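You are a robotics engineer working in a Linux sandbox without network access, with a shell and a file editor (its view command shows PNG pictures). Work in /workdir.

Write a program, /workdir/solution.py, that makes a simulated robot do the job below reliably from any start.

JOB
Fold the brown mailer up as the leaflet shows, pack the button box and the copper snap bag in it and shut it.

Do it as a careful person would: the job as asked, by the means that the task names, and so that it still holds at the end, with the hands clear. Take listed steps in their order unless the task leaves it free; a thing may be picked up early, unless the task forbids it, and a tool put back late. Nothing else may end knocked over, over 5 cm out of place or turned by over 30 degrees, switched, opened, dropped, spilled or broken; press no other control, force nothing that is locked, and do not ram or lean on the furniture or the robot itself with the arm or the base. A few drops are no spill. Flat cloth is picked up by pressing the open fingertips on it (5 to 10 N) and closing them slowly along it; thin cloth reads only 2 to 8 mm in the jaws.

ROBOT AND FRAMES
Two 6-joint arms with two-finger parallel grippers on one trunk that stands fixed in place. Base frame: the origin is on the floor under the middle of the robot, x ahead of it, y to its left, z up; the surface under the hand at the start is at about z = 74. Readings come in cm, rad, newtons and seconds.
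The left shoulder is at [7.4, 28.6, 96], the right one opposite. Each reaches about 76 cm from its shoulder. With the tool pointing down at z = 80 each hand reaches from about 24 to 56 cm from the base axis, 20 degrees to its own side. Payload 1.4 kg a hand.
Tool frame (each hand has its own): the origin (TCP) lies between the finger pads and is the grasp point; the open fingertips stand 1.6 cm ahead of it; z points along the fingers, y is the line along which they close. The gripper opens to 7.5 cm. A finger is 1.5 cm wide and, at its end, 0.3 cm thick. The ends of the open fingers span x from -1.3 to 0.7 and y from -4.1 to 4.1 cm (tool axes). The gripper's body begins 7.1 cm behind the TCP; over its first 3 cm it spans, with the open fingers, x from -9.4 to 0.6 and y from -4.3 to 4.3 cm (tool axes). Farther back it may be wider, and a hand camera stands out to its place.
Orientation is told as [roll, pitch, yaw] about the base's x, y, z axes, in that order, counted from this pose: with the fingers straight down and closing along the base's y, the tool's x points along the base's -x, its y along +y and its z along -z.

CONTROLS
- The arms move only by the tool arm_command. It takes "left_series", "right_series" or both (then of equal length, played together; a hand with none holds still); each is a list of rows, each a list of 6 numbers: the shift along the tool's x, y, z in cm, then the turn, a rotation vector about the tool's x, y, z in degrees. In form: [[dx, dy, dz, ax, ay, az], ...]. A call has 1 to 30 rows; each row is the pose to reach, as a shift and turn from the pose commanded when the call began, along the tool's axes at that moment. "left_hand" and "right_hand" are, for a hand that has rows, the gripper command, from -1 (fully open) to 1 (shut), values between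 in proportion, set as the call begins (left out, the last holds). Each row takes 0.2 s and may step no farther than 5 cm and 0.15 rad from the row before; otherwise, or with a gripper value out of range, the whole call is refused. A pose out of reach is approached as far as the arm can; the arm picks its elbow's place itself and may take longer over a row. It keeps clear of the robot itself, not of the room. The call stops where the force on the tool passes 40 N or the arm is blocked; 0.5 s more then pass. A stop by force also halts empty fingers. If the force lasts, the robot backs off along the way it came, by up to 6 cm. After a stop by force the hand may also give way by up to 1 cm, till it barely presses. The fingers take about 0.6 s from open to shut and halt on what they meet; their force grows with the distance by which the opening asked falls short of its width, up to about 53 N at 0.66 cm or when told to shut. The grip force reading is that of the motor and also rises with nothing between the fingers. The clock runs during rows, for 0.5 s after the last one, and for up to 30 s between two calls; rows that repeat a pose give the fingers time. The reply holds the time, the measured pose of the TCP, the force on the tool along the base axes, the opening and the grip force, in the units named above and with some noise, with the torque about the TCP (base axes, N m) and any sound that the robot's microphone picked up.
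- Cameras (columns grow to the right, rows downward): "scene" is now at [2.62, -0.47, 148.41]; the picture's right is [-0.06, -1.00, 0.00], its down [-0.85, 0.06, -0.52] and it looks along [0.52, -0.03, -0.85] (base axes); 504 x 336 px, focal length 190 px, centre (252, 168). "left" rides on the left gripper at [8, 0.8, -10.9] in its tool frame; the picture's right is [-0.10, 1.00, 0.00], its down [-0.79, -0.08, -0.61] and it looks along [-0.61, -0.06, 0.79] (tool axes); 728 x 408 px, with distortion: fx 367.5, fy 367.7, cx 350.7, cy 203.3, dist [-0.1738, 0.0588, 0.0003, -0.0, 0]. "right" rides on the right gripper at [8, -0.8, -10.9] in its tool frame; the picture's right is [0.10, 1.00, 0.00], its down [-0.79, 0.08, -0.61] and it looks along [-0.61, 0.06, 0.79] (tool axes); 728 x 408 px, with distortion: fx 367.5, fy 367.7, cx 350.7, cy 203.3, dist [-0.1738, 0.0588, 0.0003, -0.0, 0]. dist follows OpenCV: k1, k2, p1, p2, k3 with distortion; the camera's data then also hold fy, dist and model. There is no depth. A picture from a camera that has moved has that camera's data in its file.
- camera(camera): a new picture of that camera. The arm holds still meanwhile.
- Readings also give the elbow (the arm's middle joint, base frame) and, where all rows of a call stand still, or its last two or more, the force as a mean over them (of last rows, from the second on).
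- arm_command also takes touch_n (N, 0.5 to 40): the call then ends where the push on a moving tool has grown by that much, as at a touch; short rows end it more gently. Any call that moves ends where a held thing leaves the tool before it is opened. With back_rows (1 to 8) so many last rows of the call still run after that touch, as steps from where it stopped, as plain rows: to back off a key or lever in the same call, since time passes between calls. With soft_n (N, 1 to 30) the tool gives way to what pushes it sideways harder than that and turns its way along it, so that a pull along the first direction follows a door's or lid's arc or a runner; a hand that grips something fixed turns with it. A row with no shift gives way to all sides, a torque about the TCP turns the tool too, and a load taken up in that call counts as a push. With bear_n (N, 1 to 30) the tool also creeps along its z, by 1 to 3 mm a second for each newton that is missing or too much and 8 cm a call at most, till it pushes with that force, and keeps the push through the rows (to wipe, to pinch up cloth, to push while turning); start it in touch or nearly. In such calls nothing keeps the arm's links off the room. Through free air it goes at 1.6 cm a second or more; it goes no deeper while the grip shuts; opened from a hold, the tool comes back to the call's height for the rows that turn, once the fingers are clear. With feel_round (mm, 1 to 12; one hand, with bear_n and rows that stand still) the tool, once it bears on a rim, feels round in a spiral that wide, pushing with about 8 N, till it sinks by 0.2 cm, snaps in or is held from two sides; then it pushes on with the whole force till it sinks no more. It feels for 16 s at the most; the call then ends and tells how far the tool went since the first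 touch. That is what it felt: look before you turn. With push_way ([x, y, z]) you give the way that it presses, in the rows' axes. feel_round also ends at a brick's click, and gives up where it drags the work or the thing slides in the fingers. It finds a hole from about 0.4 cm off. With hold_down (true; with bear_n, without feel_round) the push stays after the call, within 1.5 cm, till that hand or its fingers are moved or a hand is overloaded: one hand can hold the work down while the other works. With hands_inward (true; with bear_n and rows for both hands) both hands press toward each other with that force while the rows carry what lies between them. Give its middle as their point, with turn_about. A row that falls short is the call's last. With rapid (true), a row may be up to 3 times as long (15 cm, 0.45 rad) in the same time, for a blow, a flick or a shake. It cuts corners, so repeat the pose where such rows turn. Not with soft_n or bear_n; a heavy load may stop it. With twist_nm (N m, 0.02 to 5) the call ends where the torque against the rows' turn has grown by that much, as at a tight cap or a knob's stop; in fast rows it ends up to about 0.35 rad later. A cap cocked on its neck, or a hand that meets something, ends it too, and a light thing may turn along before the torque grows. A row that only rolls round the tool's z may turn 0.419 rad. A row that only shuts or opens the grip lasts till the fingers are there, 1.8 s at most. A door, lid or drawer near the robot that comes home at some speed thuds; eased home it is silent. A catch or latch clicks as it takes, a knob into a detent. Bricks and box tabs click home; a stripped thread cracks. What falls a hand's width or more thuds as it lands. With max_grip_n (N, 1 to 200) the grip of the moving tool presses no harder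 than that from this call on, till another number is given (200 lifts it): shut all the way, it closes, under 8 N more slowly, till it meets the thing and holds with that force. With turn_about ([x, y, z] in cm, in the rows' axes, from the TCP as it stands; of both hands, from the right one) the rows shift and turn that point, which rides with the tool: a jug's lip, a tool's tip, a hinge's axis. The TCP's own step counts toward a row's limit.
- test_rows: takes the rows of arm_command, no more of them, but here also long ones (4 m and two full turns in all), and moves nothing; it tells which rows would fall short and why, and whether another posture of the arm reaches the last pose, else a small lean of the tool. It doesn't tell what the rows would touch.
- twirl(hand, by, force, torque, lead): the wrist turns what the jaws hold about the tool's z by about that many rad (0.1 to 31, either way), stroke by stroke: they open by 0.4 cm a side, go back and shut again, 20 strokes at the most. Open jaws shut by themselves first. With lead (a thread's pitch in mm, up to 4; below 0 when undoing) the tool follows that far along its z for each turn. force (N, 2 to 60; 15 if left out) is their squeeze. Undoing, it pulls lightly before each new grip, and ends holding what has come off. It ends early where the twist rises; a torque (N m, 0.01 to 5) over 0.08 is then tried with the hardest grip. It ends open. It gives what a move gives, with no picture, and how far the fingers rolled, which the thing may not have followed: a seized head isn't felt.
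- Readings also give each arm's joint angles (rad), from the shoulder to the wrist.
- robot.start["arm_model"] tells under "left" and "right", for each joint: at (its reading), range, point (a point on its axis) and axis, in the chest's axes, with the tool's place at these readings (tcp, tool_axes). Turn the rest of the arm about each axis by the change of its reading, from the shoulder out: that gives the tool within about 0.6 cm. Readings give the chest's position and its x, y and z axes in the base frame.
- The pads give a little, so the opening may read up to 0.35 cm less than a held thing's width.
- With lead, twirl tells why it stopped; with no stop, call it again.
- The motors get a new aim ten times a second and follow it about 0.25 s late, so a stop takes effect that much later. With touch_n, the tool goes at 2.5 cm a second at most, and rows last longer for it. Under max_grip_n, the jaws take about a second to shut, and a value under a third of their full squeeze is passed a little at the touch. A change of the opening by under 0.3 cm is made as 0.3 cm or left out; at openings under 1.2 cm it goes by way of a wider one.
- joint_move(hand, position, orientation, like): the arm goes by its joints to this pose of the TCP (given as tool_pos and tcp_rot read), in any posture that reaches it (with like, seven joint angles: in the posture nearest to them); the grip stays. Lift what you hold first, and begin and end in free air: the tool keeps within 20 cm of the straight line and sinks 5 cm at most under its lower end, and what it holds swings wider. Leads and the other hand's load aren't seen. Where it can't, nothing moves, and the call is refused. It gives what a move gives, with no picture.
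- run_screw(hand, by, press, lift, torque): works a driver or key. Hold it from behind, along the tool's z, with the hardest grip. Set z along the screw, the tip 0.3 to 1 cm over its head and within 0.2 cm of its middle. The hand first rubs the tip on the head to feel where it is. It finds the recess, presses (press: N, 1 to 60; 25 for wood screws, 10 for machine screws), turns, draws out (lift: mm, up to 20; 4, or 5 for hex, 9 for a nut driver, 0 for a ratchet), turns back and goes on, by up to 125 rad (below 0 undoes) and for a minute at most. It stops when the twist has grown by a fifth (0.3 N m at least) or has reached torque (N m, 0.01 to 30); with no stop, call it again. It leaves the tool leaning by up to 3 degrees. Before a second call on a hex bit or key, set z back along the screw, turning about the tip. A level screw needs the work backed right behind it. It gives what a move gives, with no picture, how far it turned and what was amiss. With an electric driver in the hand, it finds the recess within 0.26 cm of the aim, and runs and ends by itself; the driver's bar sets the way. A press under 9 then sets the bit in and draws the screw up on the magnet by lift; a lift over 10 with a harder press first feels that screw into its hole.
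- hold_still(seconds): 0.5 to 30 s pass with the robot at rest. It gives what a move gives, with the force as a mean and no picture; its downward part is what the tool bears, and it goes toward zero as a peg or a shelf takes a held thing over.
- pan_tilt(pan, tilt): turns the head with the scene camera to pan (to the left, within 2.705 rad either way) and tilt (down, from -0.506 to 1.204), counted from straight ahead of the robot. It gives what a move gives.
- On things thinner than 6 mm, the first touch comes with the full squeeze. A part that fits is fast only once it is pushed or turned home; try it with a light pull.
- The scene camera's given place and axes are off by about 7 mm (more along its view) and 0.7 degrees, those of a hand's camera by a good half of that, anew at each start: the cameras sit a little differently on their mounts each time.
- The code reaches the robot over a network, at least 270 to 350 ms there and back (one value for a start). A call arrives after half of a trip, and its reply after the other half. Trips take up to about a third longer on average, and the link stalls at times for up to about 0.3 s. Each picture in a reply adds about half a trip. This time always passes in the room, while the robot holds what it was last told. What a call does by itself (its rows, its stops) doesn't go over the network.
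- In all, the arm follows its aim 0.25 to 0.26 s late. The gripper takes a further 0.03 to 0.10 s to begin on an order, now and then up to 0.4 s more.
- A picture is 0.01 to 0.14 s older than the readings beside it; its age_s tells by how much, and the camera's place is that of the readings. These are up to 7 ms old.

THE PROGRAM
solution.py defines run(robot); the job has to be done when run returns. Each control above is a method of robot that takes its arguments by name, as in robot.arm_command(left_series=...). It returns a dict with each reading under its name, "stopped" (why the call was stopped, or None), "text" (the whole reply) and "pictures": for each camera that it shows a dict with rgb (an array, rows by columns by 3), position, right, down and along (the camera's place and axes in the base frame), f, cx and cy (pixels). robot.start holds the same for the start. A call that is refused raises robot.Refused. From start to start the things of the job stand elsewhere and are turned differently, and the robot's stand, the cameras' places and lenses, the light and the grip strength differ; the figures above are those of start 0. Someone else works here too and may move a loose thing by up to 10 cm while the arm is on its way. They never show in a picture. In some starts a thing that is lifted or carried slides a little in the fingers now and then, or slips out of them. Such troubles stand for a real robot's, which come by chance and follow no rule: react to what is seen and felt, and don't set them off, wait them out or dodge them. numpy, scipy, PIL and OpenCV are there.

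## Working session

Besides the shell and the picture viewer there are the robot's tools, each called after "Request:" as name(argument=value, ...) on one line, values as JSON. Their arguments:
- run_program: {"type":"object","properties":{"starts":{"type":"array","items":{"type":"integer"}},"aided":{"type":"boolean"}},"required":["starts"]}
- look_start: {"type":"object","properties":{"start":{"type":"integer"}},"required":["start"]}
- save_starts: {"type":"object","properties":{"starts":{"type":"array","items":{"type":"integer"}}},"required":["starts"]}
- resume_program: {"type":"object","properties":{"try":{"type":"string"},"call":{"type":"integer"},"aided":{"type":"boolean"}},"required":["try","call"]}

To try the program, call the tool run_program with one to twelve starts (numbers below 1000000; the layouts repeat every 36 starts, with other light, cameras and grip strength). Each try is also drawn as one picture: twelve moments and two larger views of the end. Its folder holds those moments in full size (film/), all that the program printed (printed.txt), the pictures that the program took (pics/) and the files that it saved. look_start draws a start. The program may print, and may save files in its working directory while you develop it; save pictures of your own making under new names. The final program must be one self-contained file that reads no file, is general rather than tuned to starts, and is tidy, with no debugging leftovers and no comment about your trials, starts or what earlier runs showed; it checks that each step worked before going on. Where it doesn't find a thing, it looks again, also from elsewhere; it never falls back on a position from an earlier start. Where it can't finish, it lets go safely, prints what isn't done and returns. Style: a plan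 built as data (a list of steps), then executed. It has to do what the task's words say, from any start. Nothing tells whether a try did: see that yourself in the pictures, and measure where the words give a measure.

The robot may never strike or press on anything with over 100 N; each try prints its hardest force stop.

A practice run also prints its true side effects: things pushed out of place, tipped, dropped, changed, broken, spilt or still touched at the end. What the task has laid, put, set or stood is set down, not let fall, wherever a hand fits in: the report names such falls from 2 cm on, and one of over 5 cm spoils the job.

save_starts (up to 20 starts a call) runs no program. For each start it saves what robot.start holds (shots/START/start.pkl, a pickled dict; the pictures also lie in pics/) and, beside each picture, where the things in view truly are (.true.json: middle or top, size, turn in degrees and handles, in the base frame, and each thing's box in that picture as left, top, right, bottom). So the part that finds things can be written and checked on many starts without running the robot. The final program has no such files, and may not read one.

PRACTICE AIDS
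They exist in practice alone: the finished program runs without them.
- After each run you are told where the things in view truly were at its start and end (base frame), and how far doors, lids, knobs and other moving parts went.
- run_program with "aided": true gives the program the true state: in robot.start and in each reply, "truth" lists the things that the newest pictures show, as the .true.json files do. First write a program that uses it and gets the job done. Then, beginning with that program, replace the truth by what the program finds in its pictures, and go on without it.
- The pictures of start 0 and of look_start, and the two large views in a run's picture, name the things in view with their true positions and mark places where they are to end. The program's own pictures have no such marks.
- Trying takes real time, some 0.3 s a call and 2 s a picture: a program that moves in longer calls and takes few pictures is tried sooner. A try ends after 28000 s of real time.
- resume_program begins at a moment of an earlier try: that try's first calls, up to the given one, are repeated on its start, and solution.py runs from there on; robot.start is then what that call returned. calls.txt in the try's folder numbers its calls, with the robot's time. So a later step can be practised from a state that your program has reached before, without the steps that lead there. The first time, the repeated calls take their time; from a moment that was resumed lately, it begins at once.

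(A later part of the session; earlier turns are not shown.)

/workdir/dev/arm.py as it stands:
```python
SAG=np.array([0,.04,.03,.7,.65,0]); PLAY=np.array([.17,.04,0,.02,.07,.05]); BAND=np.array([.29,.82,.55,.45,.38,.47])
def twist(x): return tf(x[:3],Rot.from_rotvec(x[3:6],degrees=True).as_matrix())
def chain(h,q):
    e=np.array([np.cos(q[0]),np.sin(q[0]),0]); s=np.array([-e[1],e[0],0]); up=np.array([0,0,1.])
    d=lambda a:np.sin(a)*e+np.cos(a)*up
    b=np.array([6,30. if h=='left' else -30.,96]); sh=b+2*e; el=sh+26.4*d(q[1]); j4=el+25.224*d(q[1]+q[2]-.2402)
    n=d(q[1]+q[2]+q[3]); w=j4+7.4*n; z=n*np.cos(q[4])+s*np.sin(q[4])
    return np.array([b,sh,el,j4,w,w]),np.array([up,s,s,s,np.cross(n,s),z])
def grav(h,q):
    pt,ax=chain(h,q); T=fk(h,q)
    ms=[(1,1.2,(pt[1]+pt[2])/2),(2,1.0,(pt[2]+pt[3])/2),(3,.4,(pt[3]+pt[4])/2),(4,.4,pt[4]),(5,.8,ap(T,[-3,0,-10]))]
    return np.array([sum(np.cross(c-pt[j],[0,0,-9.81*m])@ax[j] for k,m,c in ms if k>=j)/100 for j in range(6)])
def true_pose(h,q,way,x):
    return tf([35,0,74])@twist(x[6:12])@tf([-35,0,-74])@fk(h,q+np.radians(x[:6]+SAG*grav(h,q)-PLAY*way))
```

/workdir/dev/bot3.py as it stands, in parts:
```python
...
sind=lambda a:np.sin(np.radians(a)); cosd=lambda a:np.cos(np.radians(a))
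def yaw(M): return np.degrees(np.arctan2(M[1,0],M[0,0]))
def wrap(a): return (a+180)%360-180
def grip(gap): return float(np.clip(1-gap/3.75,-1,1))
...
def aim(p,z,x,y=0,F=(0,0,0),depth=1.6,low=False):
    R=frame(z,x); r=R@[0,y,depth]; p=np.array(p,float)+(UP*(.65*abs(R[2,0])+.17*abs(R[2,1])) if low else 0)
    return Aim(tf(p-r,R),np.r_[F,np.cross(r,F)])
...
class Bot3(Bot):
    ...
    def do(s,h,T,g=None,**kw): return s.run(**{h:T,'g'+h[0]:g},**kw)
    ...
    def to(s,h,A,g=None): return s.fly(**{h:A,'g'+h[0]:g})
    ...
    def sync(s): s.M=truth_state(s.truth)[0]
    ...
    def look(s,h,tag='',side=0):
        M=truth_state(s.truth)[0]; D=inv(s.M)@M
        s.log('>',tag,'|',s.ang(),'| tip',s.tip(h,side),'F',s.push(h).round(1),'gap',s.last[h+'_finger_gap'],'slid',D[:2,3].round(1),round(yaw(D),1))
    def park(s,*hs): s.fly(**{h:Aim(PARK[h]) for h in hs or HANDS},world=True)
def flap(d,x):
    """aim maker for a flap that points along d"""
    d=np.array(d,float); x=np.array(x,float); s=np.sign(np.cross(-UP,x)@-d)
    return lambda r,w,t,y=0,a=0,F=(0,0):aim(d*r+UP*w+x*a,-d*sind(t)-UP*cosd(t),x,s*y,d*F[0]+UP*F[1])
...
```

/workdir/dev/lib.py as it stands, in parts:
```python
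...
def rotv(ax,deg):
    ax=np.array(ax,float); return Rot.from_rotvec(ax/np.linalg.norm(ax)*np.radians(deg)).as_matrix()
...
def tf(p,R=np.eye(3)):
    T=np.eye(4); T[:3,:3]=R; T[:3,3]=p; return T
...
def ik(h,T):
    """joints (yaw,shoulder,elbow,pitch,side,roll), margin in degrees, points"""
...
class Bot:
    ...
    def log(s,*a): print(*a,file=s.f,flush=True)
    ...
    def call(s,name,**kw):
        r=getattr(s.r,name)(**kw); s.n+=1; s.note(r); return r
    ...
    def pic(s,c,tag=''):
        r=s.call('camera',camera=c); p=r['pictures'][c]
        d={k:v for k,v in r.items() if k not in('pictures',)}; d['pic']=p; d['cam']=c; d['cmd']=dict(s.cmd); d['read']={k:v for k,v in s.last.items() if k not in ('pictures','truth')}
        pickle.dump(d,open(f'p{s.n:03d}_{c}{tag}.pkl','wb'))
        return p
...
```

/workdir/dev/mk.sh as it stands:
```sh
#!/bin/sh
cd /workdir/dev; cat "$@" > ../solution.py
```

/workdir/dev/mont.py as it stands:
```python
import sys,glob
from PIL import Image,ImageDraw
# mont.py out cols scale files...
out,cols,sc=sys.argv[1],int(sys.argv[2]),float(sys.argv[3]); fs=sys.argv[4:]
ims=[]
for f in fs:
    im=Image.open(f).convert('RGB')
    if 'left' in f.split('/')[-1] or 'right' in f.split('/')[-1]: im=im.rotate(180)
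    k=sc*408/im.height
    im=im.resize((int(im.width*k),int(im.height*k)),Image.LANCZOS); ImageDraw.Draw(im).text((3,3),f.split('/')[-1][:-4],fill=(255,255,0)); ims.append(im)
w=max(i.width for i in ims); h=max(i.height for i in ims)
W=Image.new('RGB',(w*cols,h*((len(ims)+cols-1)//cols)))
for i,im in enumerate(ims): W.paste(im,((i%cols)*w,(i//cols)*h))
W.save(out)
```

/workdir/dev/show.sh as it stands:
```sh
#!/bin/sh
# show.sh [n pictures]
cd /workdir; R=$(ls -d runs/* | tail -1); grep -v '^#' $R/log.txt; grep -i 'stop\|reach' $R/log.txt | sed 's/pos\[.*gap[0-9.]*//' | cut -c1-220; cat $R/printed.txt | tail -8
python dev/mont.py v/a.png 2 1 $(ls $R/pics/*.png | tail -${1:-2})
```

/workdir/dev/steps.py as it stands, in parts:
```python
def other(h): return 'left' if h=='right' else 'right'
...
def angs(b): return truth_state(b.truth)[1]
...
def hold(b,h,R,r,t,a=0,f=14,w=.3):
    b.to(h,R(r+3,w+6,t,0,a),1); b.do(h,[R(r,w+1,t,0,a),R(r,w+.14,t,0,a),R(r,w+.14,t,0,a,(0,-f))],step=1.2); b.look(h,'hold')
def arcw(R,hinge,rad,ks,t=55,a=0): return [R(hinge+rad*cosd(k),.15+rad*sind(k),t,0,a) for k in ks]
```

Request:
run_program(starts=[31], aided=true)

```text
start 31: the program ran to its end; ended at 85 s after 36 calls; force stops 1, the hardest at 40 N; side effects: none; picture: runs/036_start31/film.png
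truly, at the start (base frame, cm): brown mailer middle [46.1, 10.5, 74.1], turned 17.0 degrees; button box middle [44.4, -37.6, 74.9], turned -140.0 degrees; brown mailer inside top [46.0, 10.9, 74.3], turned 17.0 degrees; copper snap bag middle [41.7, 44.8, 74.9], turned 41.0 degrees; knurled mast rod middle [31.5, -51.0, 81.0], turned -90.0 degrees; plain mast rod middle [31.5, -56.5, 81.0], turned -90.0 degrees; teal thread cone middle [41.5, -49.2, 79.6], turned 120.0 degrees; peg block middle [31.5, -56.0, 75.2], turned -90.0 degrees; brown mailer left lid wing middle [31.8, 23.1, 74.1], turned to 0.0 degrees (shut 90.0, open 0.0); orange thread cone middle [41.5, -58.5, 79.6], turned -20.0 degrees; brown mailer left back ear middle [33.5, 15.0, 74.1], turned to 0.0 degrees (shut 90.0, open 0.0); black thumb nut middle [31.5, -61.5, 76.1], turned -90.0 degrees; brown mailer lid middle [41.3, 26.0, 74.1], turned to -0.0 degrees (shut 90.0, open 0.0); brown mailer tuck flap middle [39.1, 33.3, 74.1], turned to -0.0 degrees (shut 90.0, open 0.0); purple thread cone middle [51.0, -49.2, 79.6], turned 50.0 degrees; brown mailer back wall middle [43.7, 18.3, 74.1], turned to -0.0 degrees (shut 90.0, open 0.0)
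truly, at the end (base frame, cm): brown mailer middle [40.7, -5.6, 74.2], turned 1.0 degrees; button box middle [44.4, -37.6, 74.9], turned -140.0 degrees; brown mailer inside top [40.7, -5.2, 74.3], turned 1.0 degrees; copper snap bag middle [41.7, 44.8, 74.9], turned 41.0 degrees; knurled mast rod middle [31.5, -51.0, 81.0], turned -90.0 degrees; plain mast rod middle [31.5, -56.5, 81.0], turned -90.0 degrees; teal thread cone middle [41.5, -49.2, 79.6], turned 120.0 degrees; peg block middle [31.5, -56.0, 75.2], turned -90.0 degrees; orange thread cone middle [41.5, -58.5, 79.6], turned -20.0 degrees; black thumb nut middle [31.5, -61.5, 76.1], turned -90.0 degrees; purple thread cone middle [51.0, -49.2, 79.6], turned 50.0 degrees; brown mailer tuck flap middle [40.2, 18.0, 75.4], turned to 28.0 degrees (shut 90.0, open 0.0); brown mailer left front ear middle [30.1, -13.6, 75.3], turned to 0.9 degrees (shut 90.0, open 0.0); brown mailer left lid wing middle [30.5, 10.5, 74.2], turned to 0.7 degrees (shut 90.0, open 0.0); brown mailer front wall middle [40.8, -13.5, 75.3], turned to 22.5 degrees (shut 90.0, open 0.0); yellow thread cone middle [51.0, -58.5, 79.6], turned -90.0 degrees
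truly, parts that move: brown mailer left lid wing turns from 90 (shut) to 0 (open) degrees: 0 at the start, 0 to 0.7 on the way, 0.7 at the end; brown mailer left back ear turns from 90 (shut) to 0 (open) degrees: 0 at the start, 0 to 0.9 on the way, 0.8 at the end; brown mailer lid turns from 90 (shut) to 0 (open) degrees: -0 at the start, -0.1 to -0 on the way, 0 at the end; brown mailer tuck flap turns from 90 (shut) to 0 (open) degrees: -0 at the start, -0 to 51.1 on the way, 28 at the end; brown mailer back wall turns from 90 (shut) to 0 (open) degrees: -0 at the start, -0.1 to -0 on the way, -0.1 at the end; brown mailer right lid wing turns from 90 (shut) to 0 (open) degrees: 0 at the start, 0 to 0.5 on the way, 0.5 at the end; brown mailer right back ear turns from 90 (shut) to 0 (open) degrees: 0 at the start, 0 to 0.5 on the way, 0.5 at the end; brown mailer left outer wall turns from 90 (shut) to 0 (open) degrees: -0 at the start, -0 to 1 on the way, 0.8 at the end
```

```bash
sh /workdir/dev/show.sh 2
```

```text
> pinched |  | tip [-2.75 20.08  0.03] F [  0.2   1.8 -19.1] gap 6.73 slid [0.1 0.2] 0.0
   outer [-2.75 26.81 -0.21] 12.3
> top | tuck=16 | tip [-2.8  20.6   0.44] F [0. 0. 0.] gap 5.83 slid [0. 0.] 0.0
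> free | tuck=16 | tip [-2.34 19.63  6.52] F [-0.7  0.3  2.6] gap 7.5 slid [ 0.1 -0. ] 0.0
> pinched | tuck=17 | tip [-2.47 19.31  0.04] F [  0.1   3.4 -14.6] gap 6.93 slid [0. 0.] 0.0
   outer [-2.55 26.23 -0.2 ] 14.1
> top | tuck=51 | tip [-2.52 20.24  0.29] F [  1.    0.2 -13.5] gap 5.02 slid [ 0.1 -1.1] 0.0
> free | tuck=28 | tip [-2.36 19.45  6.59] F [-0.8  0.1  3.8] gap 7.48 slid [ 0.1 -1.1] 0.0
> gripped | tuck=30 | tip [-2.48 23.78  1.51] F [-1.   0.5 -0.4] gap 0.22 slid [0. 0.] 1.0
> moved | tuck=31 | tip [-2.01 24.15  1.55] F [-1.4  0.9  0.6] gap 0.22 slid [0.6 0.4] 1.0
> let go | tuck=28 | tip [-2.12 27.99  8.19] F [-3.2  2.9  1.9] gap 2.42 slid [0.6 0.4] 1.0
> pinched | tuck=28 | tip [-4.83 -4.78  0.3 ] F [  0.3  -2.1 -20.5] gap 6.51 slid [-0.  -0.1] 0.0
   outer [ -4.83 -11.28   0.03] 4.4
> top | front=41 tuck=28 | tip [-5.04 -5.29  0.59] F [  1.7  -0.1 -13.9] gap 5.72 slid [0. 0.] 0.0
> free | front=15 tuck=28 | tip [-4.36 -4.49  6.77] F [0.3 0.1 0.4] gap 7.5 slid [ 0.1 -0. ] 0.0
> pinched | front=15 tuck=28 | tip [-4.77 -4.54  0.3 ] F [  0.5  -2.5 -17.8] gap 6.45 slid [-0.  -0.1] 0.0
   outer [ -4.76 -10.99   0.26] 11.8
> top | front=54 tuck=28 | tip [-4.99 -5.21  0.63] F [  1.8   0.5 -13.1] gap 5.57 slid [0. 0.] 0.0
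> free | front=22 tuck=28 | tip [-4.23 -4.39  6.91] F [ 0.1  0.  -0.1] gap 7.46 slid [0. 0.] 0.0
#6 t13.6  l  stopped in row 9 (left hand): the force on the tool passed its limit at 40 N (th
```

```bash
cd /workdir/dev; cat > e12.py <<'EOF'
def run(robot):
    b=Bot3(robot,31); X=[-1,0,0]; b.sync(); f,k='right','left'
    F,B=flap([0,-1,0],X),flap([0,1,0],X)
    hold(b,k,B,2.5,55,0,12)
    b.to(f,F(14,7,55,0,2.3),1); b.do(f,[F(12.5,.6,55,0,2.3),F(9.7,.6,55,0,2.3)],step=1.2); b.look(f,'under')
    b.do(f,arcw(F,5.17,4.4,range(15,91,15),a=2.3)); b.look(f,'90')
    b.do(f,arcw(F,5.17,4.4,range(105,136,15),a=2.3)); b.look(f,'135')
    r,w=5.17+4.4*cosd(137),.15+4.4*sind(137)
    b.do(f,F(r,w,55,0,2.3,(-3,-12))); b.look(f,'pressed'); b.pic('scene')
    b.do(k,[B(2.5,.5,55),B(5,4,55),B(29,7,55),B(28,.6,55),B(24.6,.6,55)],step=2.5); b.look(k,'under')
    b.do(k,arcw(B,5.17,19,[8,16,24])); b.look(k,'24')
    b.do(k,arcw(B,5.17,18,[32,40,48])); b.look(k,'48'); b.pic('scene')
    b.do(k,arcw(B,5.17,13,[58])); b.look(k,'58')
    b.do(k,arcw(B,5.17,5,[65])); b.look(k,'65')
    b.do(k,arcw(B,5.17,5,[80,95,110])); b.look(k,'110'); b.pic('scene')
    b.do(k,arcw(B,5.17,5,[125,137])); b.look(k,'137')
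    r,w=5.17+5*cosd(137),.15+5*sind(137)
    b.do(k,B(r,w,55,0,0,(-3,-5))); b.look(k,'pressed'); b.pic('scene')
    b.call('hold_still',seconds=8); b.look(k,'held')
    b.do(k,arcw(B,5.17,5,[137,120,105,90,75,60])+[B(14,10,55)]); b.look(k,'off')
    b.do(f,arcw(F,5.17,4.4,[137,120,105,90,75,60],a=2.3)+[F(14,10,55)]); b.look(f,'off')
    b.park(); b.pic('scene'); b.look(f,'end')
EOF
sh mk.sh lib.py model.py arm.py bot3.py steps.py e12.py
```

```text
(no output)
```

Request:
resume_program(try="036_start31", call=36, aided=true)

```text
start 31: the program ran to its end; ended at 148 s after 26 calls; force stops 1, the hardest at 40 N; side effects: none; picture: runs/037_start31/film.png
truly, at the start (base frame, cm): brown mailer middle [46.1, 10.5, 74.1], turned 17.0 degrees; button box middle [44.4, -37.6, 74.9], turned -140.0 degrees; brown mailer inside top [46.0, 10.9, 74.3], turned 17.0 degrees; copper snap bag middle [41.7, 44.8, 74.9], turned 41.0 degrees; knurled mast rod middle [31.5, -51.0, 81.0], turned -90.0 degrees; plain mast rod middle [31.5, -56.5, 81.0], turned -90.0 degrees; teal thread cone middle [41.5, -49.2, 79.6], turned 120.0 degrees; peg block middle [31.5, -56.0, 75.2], turned -90.0 degrees; brown mailer left lid wing middle [31.8, 23.1, 74.1], turned to 0.0 degrees (shut 90.0, open 0.0); orange thread cone middle [41.5, -58.5, 79.6], turned -20.0 degrees; brown mailer left back ear middle [33.5, 15.0, 74.1], turned to 0.0 degrees (shut 90.0, open 0.0); black thumb nut middle [31.5, -61.5, 76.1], turned -90.0 degrees; brown mailer lid middle [41.3, 26.0, 74.1], turned to -0.0 degrees (shut 90.0, open 0.0); brown mailer tuck flap middle [39.1, 33.3, 74.1], turned to -0.0 degrees (shut 90.0, open 0.0); purple thread cone middle [51.0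, -49.2, 79.6], turned 50.0 degrees; brown mailer back wall middle [43.7, 18.3, 74.1], turned to -0.0 degrees (shut 90.0, open 0.0)
truly, at the end (base frame, cm): brown mailer middle [40.9, -2.7, 74.2], turned -1.0 degrees; button box middle [44.4, -37.6, 74.9], turned -140.0 degrees; brown mailer inside top [40.9, -2.3, 74.3], turned -1.0 degrees; copper snap bag middle [41.7, 44.8, 74.9], turned 41.0 degrees; knurled mast rod middle [31.5, -51.0, 81.0], turned -90.0 degrees; plain mast rod middle [31.5, -56.5, 81.0], turned -90.0 degrees; teal thread cone middle [41.5, -49.2, 79.6], turned 120.0 degrees; peg block middle [31.5, -56.0, 75.2], turned -90.0 degrees; orange thread cone middle [41.5, -58.5, 79.6], turned -20.0 degrees; black thumb nut middle [31.5, -61.5, 76.1], turned -90.0 degrees; purple thread cone middle [51.0, -49.2, 79.6], turned 50.0 degrees; brown mailer left lid wing middle [31.2, 8.4, 80.0], turned to -0.4 degrees (shut 90.0, open 0.0); brown mailer tuck flap middle [41.1, 6.7, 87.4], turned to 26.2 degrees (shut 90.0, open 0.0); brown mailer left front ear middle [30.1, -8.1, 77.0], turned to -1.0 degrees (shut 90.0, open 0.0); yellow thread cone middle [51.0, -58.5, 79.6], turned -90.0 degrees; brown mailer lid middle [41.1, 8.2, 80.0], turned to 83.8 degrees (shut 90.0, open 0.0)
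truly, parts that move: brown mailer left lid wing turns from 90 (shut) to 0 (open) degrees: 0 at the start, -14.1 to 0.7 on the way, -0.4 at the end; brown mailer left back ear turns from 90 (shut) to 0 (open) degrees: 0 at the start, 0 to 0.9 on the way, 0.8 at the end; brown mailer lid turns from 90 (shut) to 0 (open) degrees: -0 at the start, -0.1 to 141.3 on the way, 83.8 at the end; brown mailer tuck flap turns from 90 (shut) to 0 (open) degrees: -0 at the start, -0 to 55.8 on the way, 26.2 at the end; brown mailer back wall turns from 90 (shut) to 0 (open) degrees: -0 at the start, -0.1 to 31 on the way, 8.5 at the end; brown mailer right lid wing turns from 90 (shut) to 0 (open) degrees: 0 at the start, -9.9 to 0.5 on the way, -0.9 at the end; brown mailer right back ear turns from 90 (shut) to 0 (open) degrees: 0 at the start, 0 to 0.5 on the way, 0.5 at the end; brown mailer left outer wall turns from 90 (shut) to 0 (open) degrees: -0 at the start, -0 to 1 on the way, 0 at the end
```

```bash
sh /workdir/dev/show.sh 4
```

```text
> hold | front=22 tuck=28 | tip [-0.34  2.4   0.3 ] F [ -0.1   0.2 -12.3] gap 0.0 slid [0. 0.] 0.0
> under | front=22 tuck=28 | tip [-2.52 -9.78  0.5 ] F [0.  0.3 0. ] gap 0.0 slid [0. 0.] 0.0
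> 90 | front=62 tuck=28 | tip [-2.43 -6.91  2.91] F [-0.1  5.6  0.3] gap 0.0 slid [0. 0.] 0.0
> 135 | front=128 tuck=28 | tip [-2.4  -3.55  2.33] F [ 1.2  6.1 -0.5] gap 0.0 slid [0. 0.] 0.0
> pressed | front=137 tuck=28 fearR=-4 fearL=-4 | tip [-2.44 -3.14  2.11] F [  0.5   7.  -11.6] gap 0.0 slid [0. 0.] 0.0
> under | front=140 tuck=28 fearR=-8 fearL=-8 | tip [-0.08 24.45  0.43] F [0.1 0.  0.2] gap 0.0 slid [0.  0.1] 0.0
> 24 | front=140 back=12 lid=10 tuck=31 fearR=-8 fearL=-8 | tip [-0.07 22.72  7.63] F [-0.1 -0.6  0.1] gap 0.0 slid [0.  0.1] 0.0
> 48 | front=140 back=31 lid=15 tuck=42 fearR=-8 fearL=-8 | tip [-0.07 17.69 13.17] F [ 1.  -2.3 -1. ] gap 0.0 slid [0.  0.1] 0.0
> 58 | front=141 back=5 lid=71 tuck=56 fearR=-8 fearL=-8 | tip [-0.04 12.04 12.29] F [ 0.3 -1.7 -2.3] gap 0.0 slid [0.  0.1] 0.0
> 65 | front=141 lid=126 tuck=30 fearR=-9 fearL=-9 | tip [0.17 5.69 8.22] F [ 1.6 -1.4 -6.6] gap 0.0 slid [0.  0.2] 0.0
> 110 | front=141 back=12 lid=136 tuck=30 fearR=-9 fearL=-9 | tip [0.02 2.7  6.72] F [ 1.2 -1.3 -3.2] gap 0.0 slid [0.  0.2] 0.0
> 137 | front=141 back=28 lid=138 tuck=30 fearR=-9 fearL=-9 wingL=-5 | tip [-0.04  0.87  5.48] F [ 1.5 -2.1 -3.9] gap 0.0 slid [0.  0.2] 0.0
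> pressed | front=141 back=28 lid=140 tuck=28 fearR=-9 wingR=-4 fearL=-9 wingL=-8 | tip [-0.08  0.75  5.32] F [ 0.9 -3.6 -8.9] gap 0.0 slid [0.  0.2] 0.0
> held | front=141 back=26 lid=141 tuck=26 fearR=-9 wingR=-10 fearL=-9 wingL=-14 | tip [-0.11  0.82  5.1 ] F [ 0.8 -3.4 -8.3] gap 0.0 slid [0.  0.2] 0.0
> off | front=141 back=8 lid=85 tuck=26 fearR=-9 fearL=-9 | tip [-0.02 14.01  9.97] F [-0.   0.3  0.6] gap 0.0 slid [-0.1  0.2] 0.0
> off | front=84 back=8 lid=84 tuck=26 | tip [  0.14 -13.9   10.17] F [-0.3 -0.7  0.5] gap 0.0 slid [0.3 2.9] -2.0
> end | front=84 back=8 lid=84 tuck=26 | tip [-13.72 -32.4   21.62] F [-0.1  0.1  0.1] gap 0.0 slid [0.3 2.9] -2.0
```

View /workdir/v/a.png

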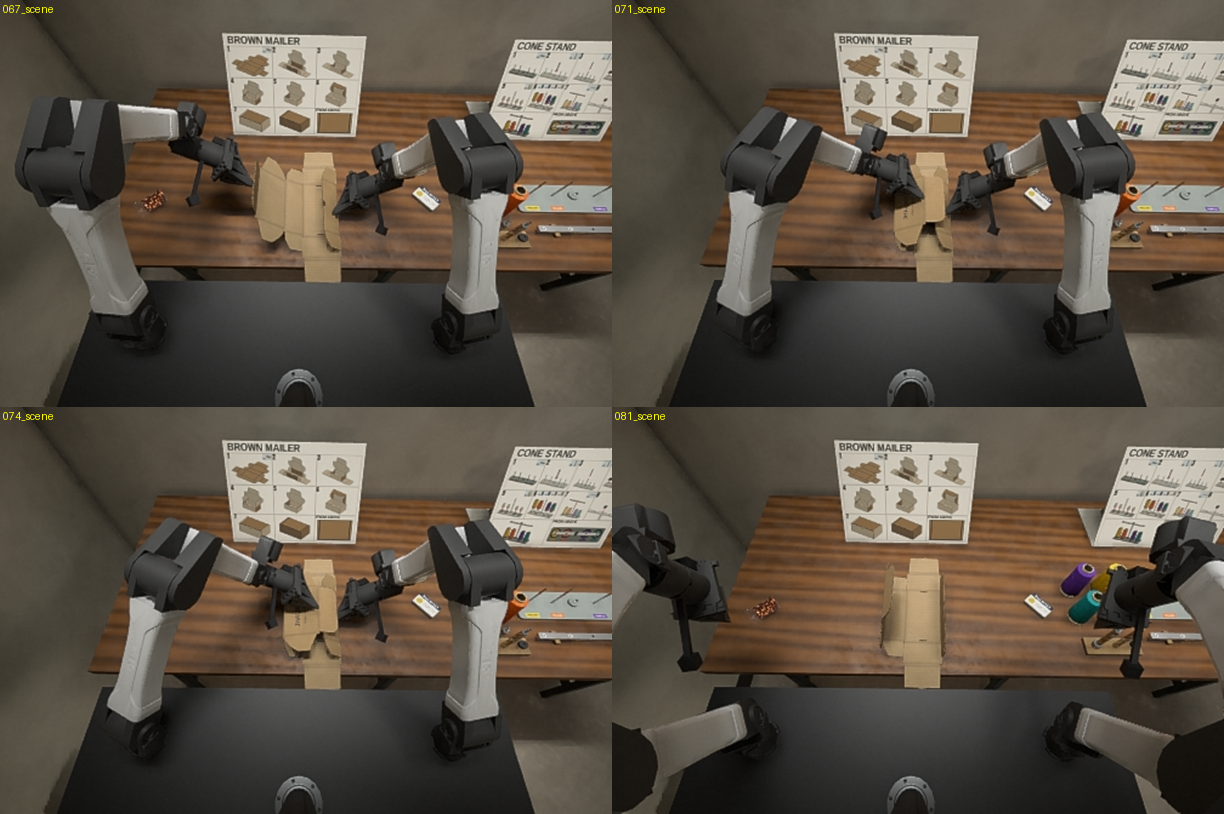

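```bash
cd /workdir/dev; cat >> steps.py <<'EOF'
def swing(R,hinge,rad,ks,M,t=55,a=0,off=.25):
    rad=np.broadcast_to(rad,len(ks))
    return [R(hinge+r*cosd(k)+off*sind(k),.15+r*sind(k)-off*cosd(k),t,0,a,(-M/r*sind(k),M/r*cosd(k))) for r,k in zip(rad,ks)]
EOF
cat > e12.py <<'EOF'
def run(robot):
    b=Bot3(robot,31); X=[-1,0,0]; b.sync(); f,k='right','left'
    F,B=flap([0,-1,0],X),flap([0,1,0],X)
    hold(b,k,B,2.5,55,0,12)
    b.to(f,F(14,7,55,0,2.3),1); b.do(f,[F(12.5,.6,55,0,2.3),F(9.9,.6,55,0,2.3)],step=1.2)
    b.do(f,swing(F,5.17,4.8,range(15,91,15),13,a=2.3)); b.look(f,'90')
    b.do(f,swing(F,5.17,4.8,range(105,136,15),15,a=2.3)); b.look(f,'135')
    r,w=5.17+4.6*cosd(138),.15+4.6*sind(138)
    b.do(f,F(r,w,62,0,2.3,(-6,-12))); b.look(f,'pressed')
    b.do(k,[B(2.5,.5,55),B(5,4,55),B(29,7,55),B(28,.6,55),B(24.4,.6,55)],step=2.5)
    b.do(k,swing(B,5.17,[19.2,19,18.7,18.4],[12,24,36,48],12)); b.look(k,'48')
    b.do(k,swing(B,5.17,[18.2,18],[62,76],14)); b.look(k,'76')
    b.do(k,swing(B,5.17,[17.7,17.4,17.2],[88,100,110],14)); b.look(k,'110'); b.pic('scene')
    b.call('hold_still',seconds=4)
    b.do(k,swing(B,5.17,[17.5,18,19,21,22],[100,85,70,58,45],0)+[B(22,5,58)],step=3); b.look(k,'off'); b.pic('scene')
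    if angs(b)['back']<25: return
    b.do(k,swing(B,5.17,5.3,[25],0,t=58)); b.look(k,'under')
    b.do(k,swing(B,5.17,5.3,[40,55,70,85,100],14)); b.look(k,'100')
    b.do(k,swing(B,5.17,5.3,[112,125,138],16)); b.look(k,'138')
    b.do(k,swing(B,5.17,5.3,[140],35)); b.look(k,'pressed'); b.pic('scene')
    b.call('hold_still',seconds=8); b.look(k,'held')
    b.run(**{k:swing(B,5.17,5.3,[137,120,105,90,75],0)+[B(14,9,55)],f:swing(F,5.17,4.8,[137,120,105,90,75],0,a=2.3)+[F(14,9,55)]}); b.look(f,'off')
    b.park(); b.pic('scene'); b.look(f,'end')
EOF
sh mk.sh lib.py model.py arm.py bot3.py steps.py e12.py
```

```text
(no output)
```

Request:
resume_program(try="036_start31", call=36, aided=true)

```text
start 31: the program ran to its end; ended at 157 s after 26 calls; force stops 0; side effects: none; picture: runs/038_start31/film.png
truly, at the start (base frame, cm): brown mailer middle [46.1, 10.5, 74.1], turned 17.0 degrees; button box middle [44.4, -37.6, 74.9], turned -140.0 degrees; brown mailer inside top [46.0, 10.9, 74.3], turned 17.0 degrees; copper snap bag middle [41.7, 44.8, 74.9], turned 41.0 degrees; knurled mast rod middle [31.5, -51.0, 81.0], turned -90.0 degrees; plain mast rod middle [31.5, -56.5, 81.0], turned -90.0 degrees; teal thread cone middle [41.5, -49.2, 79.6], turned 120.0 degrees; peg block middle [31.5, -56.0, 75.2], turned -90.0 degrees; brown mailer left lid wing middle [31.8, 23.1, 74.1], turned to 0.0 degrees (shut 90.0, open 0.0); orange thread cone middle [41.5, -58.5, 79.6], turned -20.0 degrees; brown mailer left back ear middle [33.5, 15.0, 74.1], turned to 0.0 degrees (shut 90.0, open 0.0); black thumb nut middle [31.5, -61.5, 76.1], turned -90.0 degrees; brown mailer lid middle [41.3, 26.0, 74.1], turned to -0.0 degrees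 (shut 90.0, open 0.0); brown mailer tuck flap middle [39.1, 33.3, 74.1], turned to -0.0 degrees (shut 90.0, open 0.0); purple thread cone middle [51.0, -49.2, 79.6], turned 50.0 degrees; brown mailer back wall middle [43.7, 18.3, 74.1], turned to -0.0 degrees (shut 90.0, open 0.0)
truly, at the end (base frame, cm): brown mailer middle [40.9, -5.0, 74.1], turned -2.0 degrees; button box middle [44.4, -37.6, 74.9], turned -140.0 degrees; brown mailer inside top [40.9, -4.6, 74.3], turned -2.0 degrees; copper snap bag middle [41.7, 44.8, 74.9], turned 41.0 degrees; knurled mast rod middle [31.5, -51.0, 81.0], turned -90.0 degrees; plain mast rod middle [31.5, -56.5, 81.0], turned -90.0 degrees; teal thread cone middle [41.5, -49.2, 79.6], turned 120.0 degrees; peg block middle [31.5, -56.0, 75.2], turned -90.0 degrees; orange thread cone middle [41.5, -58.5, 79.6], turned -20.0 degrees; black thumb nut middle [31.5, -61.5, 76.1], turned -90.0 degrees; purple thread cone middle [51.0, -49.2, 79.6], turned 50.0 degrees; brown mailer left front ear middle [30.0, -10.3, 77.0], turned to -8.0 degrees (shut 90.0, open 0.0); yellow thread cone middle [51.0, -58.5, 79.6], turned -90.0 degrees; brown mailer front wall middle [40.7, -10.3, 77.2], turned to 86.6 degrees (shut 90.0, open 0.0); brown mailer left lid wing middle [31.2, 2.3, 85.1], turned to 0.7 degrees (shut 90.0, open 0.0); brown mailer tuck flap middle [41.1, 2.1, 92.6], turned to 27.5 degrees (shut 90.0, open 0.0)
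truly, parts that move: brown mailer left lid wing turns from 90 (shut) to 0 (open) degrees: 0 at the start, 0 to 0.7 on the way, 0.7 at the end; brown mailer left back ear turns from 90 (shut) to 0 (open) degrees: 0 at the start, -5 to 0.8 on the way, -1.3 at the end; brown mailer lid turns from 90 (shut) to 0 (open) degrees: -0 at the start, -0 to 12.9 on the way, 0.1 at the end; brown mailer tuck flap turns from 90 (shut) to 0 (open) degrees: -0 at the start, -0 to 39.1 on the way, 27.5 at the end; brown mailer back wall turns from 90 (shut) to 0 (open) degrees: -0 at the start, -0.1 to 138.1 on the way, 80.2 at the end; brown mailer left front ear turns from 90 (shut) to 0 (open) degrees: 0.9 at the start, -19.4 to 0.9 on the way, -8 at the end; brown mailer front wall turns from 90 (shut) to 0 (open) degrees: 22.5 at the start, 22.5 to 145 on the way, 86.6 at the end; brown mailer right back ear turns from 90 (shut) to 0 (open) degrees: 0.5 at the start, -5 to 0.5 on the way, -1.3 at the end
```

```bash
sh /workdir/dev/show.sh 4
```

```text
> hold | front=22 tuck=28 | tip [-0.31  2.35  0.33] F [ -0.2   0.4 -12.6] gap 0.0 slid [0. 0.] 0.0
> 90 | front=83 tuck=28 | tip [-2.49 -5.88  4.33] F [-0.4  3.9 -0.3] gap 0.0 slid [0. 0.] 0.0
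> 135 | front=133 tuck=28 | tip [-2.57 -2.35  3.31] F [ 0.4  3.6 -2. ] gap 0.0 slid [0. 0.] 0.0
> pressed | front=141 tuck=28 fearR=-11 fearL=-11 | tip [-2.76 -1.75  2.97] F [  1.4   4.1 -10.7] gap 0.0 slid [0. 0.] 0.0
> 48 | front=144 back=32 lid=13 tuck=37 fearR=-15 fearL=-15 | tip [-0.07 18.11 13.43] F [-0.  -2.6 -1.4] gap 0.0 slid [0. 0.] 0.0
> 76 | front=144 back=61 lid=13 tuck=39 fearR=-15 fearL=-15 | tip [-0.11  9.78 17.93] F [ 0.2 -1.2 -0.5] gap 0.0 slid [0. 0.] 0.0
> 110 | front=144 back=96 lid=12 tuck=39 fearR=-16 fearL=-16 | tip [-0.19 -1.   17.42] F [ 0.6 -0.8 -1.4] gap 0.0 slid [0. 0.] 0.0
> off | front=144 back=50 tuck=28 fearR=-17 fearL=-17 | tip [-0.05 21.89  4.77] F [-0.5  1.   0.9] gap 0.0 slid [0.  0.1] 0.0
> under | front=144 back=50 tuck=28 fearR=-18 fearL=-18 | tip [ 0.13 10.05  2.14] F [0. 0. 0.] gap 0.0 slid [0.  0.1] 0.0
> 100 | front=145 back=101 tuck=28 fearR=-18 fearL=-18 | tip [-0.13  4.29  5.41] F [ 0.4 -1.8 -0.4] gap 0.0 slid [0.  0.1] 0.0
> 138 | front=145 back=135 tuck=28 fearR=-18 fearL=-18 | tip [-0.14  1.38  3.97] F [ 0.2 -2.  -2. ] gap 0.0 slid [0.  0.1] 0.0
> pressed | front=145 back=137 tuck=28 bearR=-2 fearR=-18 bearL=-2 fearL=-18 | tip [-0.2   1.18  3.84] F [ 0.5 -4.2 -4.7] gap 0.0 slid [0.  0.1] 0.0
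> held | front=145 back=138 tuck=28 bearR=-5 fearR=-19 bearL=-5 fearL=-19 | tip [-0.23  1.14  3.79] F [ 0.5 -3.9 -4.4] gap 0.0 slid [0.  0.1] 0.0
> off | front=87 back=80 tuck=28 fearR=-8 fearL=-8 | tip [  0.13 -13.98   8.93] F [-0.3 -0.2  0.1] gap 0.0 slid [0.2 0.6] -3.0
> end | front=87 back=80 tuck=28 fearR=-8 fearL=-8 | tip [-13.86 -32.27  21.4 ] F [-0.2  0.   0.2] gap 0.0 slid [0.2 0.6] -3.0
```

View /workdir/v/a.png

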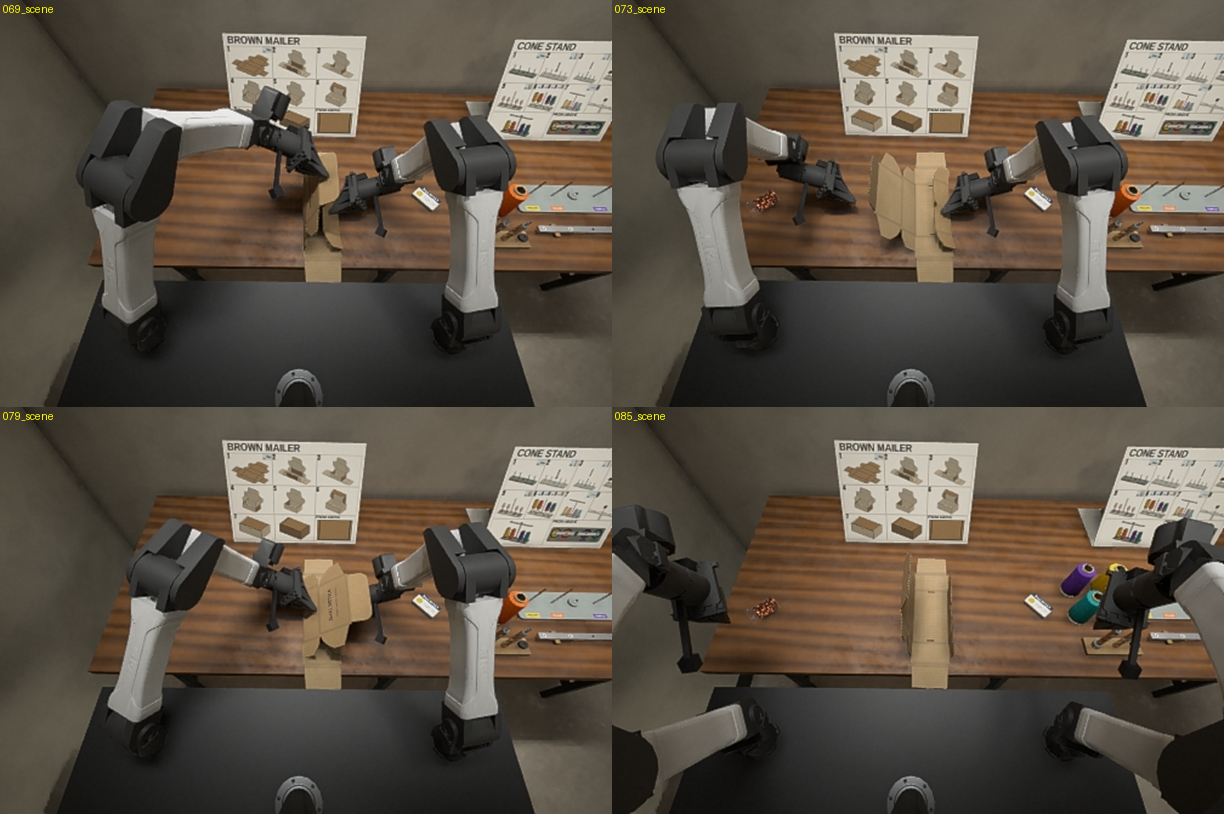

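```bash
cd /workdir/dev; cat >> steps.py <<'EOF'
def flap(d,x,p=0):
    d=np.array(d,float); x=np.array(x,float); s=np.sign(np.cross(-UP,x)@-d)
    def R(r,w,t,y=0,a=0,F=(0,0)):
        z=-d*sind(t)-UP*cosd(t)
        return aim(d*r+UP*w+x*a,z*cosd(p)-x*sind(p),x*cosd(p)+z*sind(p),s*y,d*F[0]+UP*F[1]+x*(F[2] if len(F)>2 else 0))
    return R
def turn(b,h,M1):
    """carry the box by its front wall"""
    for _ in range(3):
        b.sync(); M0=b.M; dy=wrap(yaw(M1)-yaw(M0))
        if abs(dy)<4 and np.linalg.norm((M1-M0)[:3,3])<1.5: return
        k=angs(b)['front']; best=None
        for sx in (1,-1):
            for a in (-4,4):
                G=aim([a,-5.17-3.5*cosd(k),3.6],-UP,[sx,0,0]); P=[]
                for f in np.linspace(0,1,19):
                    A=tf(M0[:3,3]*(1-f)+M1[:3,3]*f+.2*UP,rotv(UP,yaw(M0)+dy*f))@G; m=ik(h,A.T)[1].min()
                    if m<6: break
                    P.append(A)
                if best is None or len(P)>len(best[1]): best=G,P
        G,P=best; up=lambda A,z:tf(UP*z)@A; b.log('> turn',len(P))
        b.to(h,up(G,6),grip(3)); b.do(h,G); b.do(h,[G]*3,1,max_grip_n=200)
        b.do(h,P+[up(P[-1],-.2)],world=True); b.do(h,[up(P[-1],-.2)]*2,grip(3),world=True); b.do(h,up(P[-1],7),world=True,step=2.5)
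        b.pic('scene')
def hold2(b,h,s,f=12):
    """press the base from side s"""
    t=33; z=np.array([-s*sind(t),0,-cosd(t)]); A=lambda w,F=0,back=0:aim(np.array([s*2,-.7,.3+w])-z*back,z,[s,0,0],F=(0,0,-F),low=True)
    b.to(h,A(3,0,9),1); b.do(h,[A(1),A(0),A(0,f)]); b.look(h,'hold')
    return [A(0),A(1),A(3,0,9)]
def ear(b,h,s,e,top=145):
    """e=-1 front, 1 back"""
    R=flap([s,0,0],[0,-1,0],22); k0=angs(b).get(('fear' if e<0 else 'bear')+('R' if s>0 else 'L'),0)
    def at(k,rad=3.7,M=0,w=2.6):
        off=.65*abs(cosd(k))+.4
        return R(8.47+rad*cosd(k)+off*sind(k),w,50,0,-e*(5.3-rad*sind(k)+off*cosd(k)),(-M/rad*sind(k),0,e*M/rad*cosd(k)))
    b.to(h,at(-25,7,w=7),1); b.do(h,[at(-25,6),at(-25)],step=2)
    b.do(h,[at(k,M=4) for k in range(0,91,15)]); b.look(h,'ear 90')
    b.do(h,[at(k,M=5) for k in np.linspace(105,top,4)]); b.look(h,'ear top'); b.pic('scene')
    b.call('hold_still',seconds=5)
    b.do(h,[at(k) for k in np.linspace(top,75,5)]+[R(15,5,50,0,-e*2)],step=2); b.look(h,'ear off')
EOF
cat > e13.py <<'EOF'
def run(robot):
    b=Bot3(robot,31); b.sync()
    turn(b,'right',tf([41,0,74],rotv(UP,-90)))
    b.park(); b.pic('scene'); b.sync()
    for s,h in ((1,'right'),(-1,'left')):
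        out=hold2(b,other(h),-s)
        ear(b,h,s,-1); ear(b,h,s,1); b.do(other(h),out,step=2.5); b.park(); b.pic('scene'); b.sync()
EOF
sh mk.sh lib.py model.py arm.py bot3.py steps.py e13.py; tail -3 ../runs/038_start31/calls.txt
```

```text
60 151.9 s arm_command
61 156.3 s arm_command
62 156.8 s camera
```

Request:
resume_program(try="038_start31", call=62, aided=true)

```text
start 31: the program ran to its end; ended at 310 s after 57 calls; force stops 0; side effects: none; picture: runs/039_start31/film.png
truly, at the start (base frame, cm): brown mailer middle [46.1, 10.5, 74.1], turned 17.0 degrees; button box middle [44.4, -37.6, 74.9], turned -140.0 degrees; brown mailer inside top [46.0, 10.9, 74.3], turned 17.0 degrees; copper snap bag middle [41.7, 44.8, 74.9], turned 41.0 degrees; knurled mast rod middle [31.5, -51.0, 81.0], turned -90.0 degrees; plain mast rod middle [31.5, -56.5, 81.0], turned -90.0 degrees; teal thread cone middle [41.5, -49.2, 79.6], turned 120.0 degrees; peg block middle [31.5, -56.0, 75.2], turned -90.0 degrees; brown mailer left lid wing middle [31.8, 23.1, 74.1], turned to 0.0 degrees (shut 90.0, open 0.0); orange thread cone middle [41.5, -58.5, 79.6], turned -20.0 degrees; brown mailer left back ear middle [33.5, 15.0, 74.1], turned to 0.0 degrees (shut 90.0, open 0.0); black thumb nut middle [31.5, -61.5, 76.1], turned -90.0 degrees; brown mailer lid middle [41.3, 26.0, 74.1], turned to -0.0 degrees (shut 90.0, open 0.0); brown mailer tuck flap middle [39.1, 33.3, 74.1], turned to -0.0 degrees (shut 90.0, open 0.0); purple thread cone middle [51.0, -49.2, 79.6], turned 50.0 degrees; brown mailer back wall middle [43.7, 18.3, 74.1], turned to -0.0 degrees (shut 90.0, open 0.0)
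truly, at the end (base frame, cm): brown mailer middle [40.8, 0.2, 74.1], turned -90.0 degrees; button box middle [44.4, -37.6, 74.9], turned -140.0 degrees; brown mailer inside top [41.2, 0.2, 74.3], turned -90.0 degrees; copper snap bag middle [41.7, 44.8, 74.9], turned 41.0 degrees; knurled mast rod middle [31.5, -51.0, 81.0], turned -90.0 degrees; plain mast rod middle [31.5, -56.5, 81.0], turned -90.0 degrees; teal thread cone middle [41.5, -49.2, 79.6], turned 120.0 degrees; peg block middle [31.5, -56.0, 75.2], turned -90.0 degrees; orange thread cone middle [41.5, -58.5, 79.6], turned -20.0 degrees; black thumb nut middle [31.5, -61.5, 76.1], turned -90.0 degrees; purple thread cone middle [51.0, -49.2, 79.6], turned 50.0 degrees; brown mailer right inner wall middle [40.8, -18.4, 74.2], turned to -0.0 degrees (shut 90.0, open 0.0); brown mailer left inner wall middle [40.7, 18.8, 74.2], turned to -0.1 degrees (shut 90.0, open 0.0); brown mailer left wall top middle [40.7, 15.5, 74.2], turned to -0.1 degrees (shut 90.0, open 0.0); brown mailer right wall top middle [40.8, -15.1, 74.2], turned to -0.0 degrees (shut 90.0, open 0.0); yellow thread cone middle [51.0, -58.5, 79.6], turned -90.0 degrees
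truly, parts that move: brown mailer left lid wing turns from 90 (shut) to 0 (open) degrees: 0 at the start, -0.3 to 0.7 on the way, -0.3 at the end; brown mailer left back ear turns from 90 (shut) to 0 (open) degrees: 0 at the start, -5 to 134.6 on the way, 78.8 at the end; brown mailer lid turns from 90 (shut) to 0 (open) degrees: -0 at the start, -1.6 to 12.9 on the way, -1.5 at the end; brown mailer tuck flap turns from 90 (shut) to 0 (open) degrees: -0 at the start, -0 to 39.1 on the way, 26 at the end; brown mailer back wall turns from 90 (shut) to 0 (open) degrees: -0 at the start, -0.1 to 138.1 on the way, 72.1 at the end; brown mailer left front ear turns from 90 (shut) to 0 (open) degrees: 0.9 at the start, -19.4 to 159.5 on the way, 94 at the end; brown mailer front wall turns from 90 (shut) to 0 (open) degrees: 22.5 at the start, 22.5 to 145 on the way, 77.2 at the end; brown mailer right back ear turns from 90 (shut) to 0 (open) degrees: 0.5 at the start, -5 to 134.8 on the way, 78.9 at the end
```

```bash
sh /workdir/dev/show.sh 6
```

```text
> turn 16
> turn 19
> hold | front=86 back=74 tuck=28 fearR=-8 fearL=-8 | tip [-1.98 -1.1   0.45] F [ -0.2  -0.1 -11.7] gap 0.0 slid [0. 0.] 0.0
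> ear 90 | front=91 back=74 tuck=28 fearR=86 fearL=-8 | tip [ 9.06 -2.02  2.35] F [-2.6  0.7 -1.8] gap 0.0 slid [0. 0.] 0.0
> ear top | front=77 back=74 tuck=28 fearR=144 fearL=-8 | tip [ 6.05 -2.99  2.48] F [-2.3  0.5 -1.6] gap 0.0 slid [0. 0.] 0.0
> ear off | front=77 back=74 tuck=28 fearR=85 fearL=-8 | tip [15.08 -1.72  4.96] F [ 0.2 -0.3  0.7] gap 0.0 slid [0. 0.] 0.0
> ear 90 | front=77 back=76 tuck=28 bearR=92 fearR=85 fearL=-8 | tip [8.7  1.43 2.66] F [-0.1  0.1  0.3] gap 0.0 slid [0. 0.] 0.0
> ear top | front=77 back=68 tuck=28 bearR=134 fearR=85 fearL=-8 | tip [5.93 2.79 2.79] F [-0.4  0.4 -0. ] gap 0.0 slid [0. 0.] 0.0
> ear off | front=77 back=69 tuck=28 bearR=79 fearR=85 fearL=-8 | tip [15.05  1.78  4.84] F [ 0.3 -0.5  0.2] gap 0.0 slid [0. 0.] 0.0
> hold | front=77 back=69 tuck=26 bearR=79 fearR=85 fearL=-8 | tip [ 2.18 -0.88  0.67] F [  0.2  -0.2 -11.6] gap 0.0 slid [0. 0.] 0.0
> ear 90 | front=88 back=69 tuck=26 bearR=79 fearR=85 fearL=95 | tip [-8.62 -2.16  2.32] F [ 0.3  0.2 -0.2] gap 0.0 slid [0.  0.1] 0.0
> ear top | front=77 back=69 tuck=26 bearR=79 fearR=85 fearL=159 | tip [-5.7  -3.61  1.94] F [-0.3 -0.4 -0.3] gap 0.0 slid [0.  0.1] 0.0
> ear off | front=77 back=69 tuck=26 bearR=79 fearR=85 fearL=94 | tip [-14.54  -2.27   4.6 ] F [-4.1 -2.5  2.1] gap 0.0 slid [0. 0.] 0.0
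> ear 90 | front=77 back=77 lid=-2 tuck=26 bearR=79 fearR=85 bearL=92 fearL=94 | tip [-8.5   1.04  2.68] F [ 0.1  0.1 -0.2] gap 0.0 slid [0. 0.] 0.0
> ear top | front=77 back=72 lid=-2 tuck=26 bearR=79 fearR=85 bearL=134 fearL=94 | tip [-5.55  2.19  2.6 ] F [ 0.8  1.2 -1.7] gap 0.0 slid [0. 0.] 0.0
> ear off | front=77 back=72 lid=-2 tuck=26 bearR=79 fearR=85 bearL=79 fearL=94 | tip [-14.73   1.55   4.83] F [-1.1 -0.8  0.4] gap 0.0 slid [0. 0.] 0.0
#42 t270.2  l   left hand out of reach, approached as far as the arm can: row 1 (row 1: the arm would meet the robot's body; short by 1.7 cm and 0.017 rad)
```

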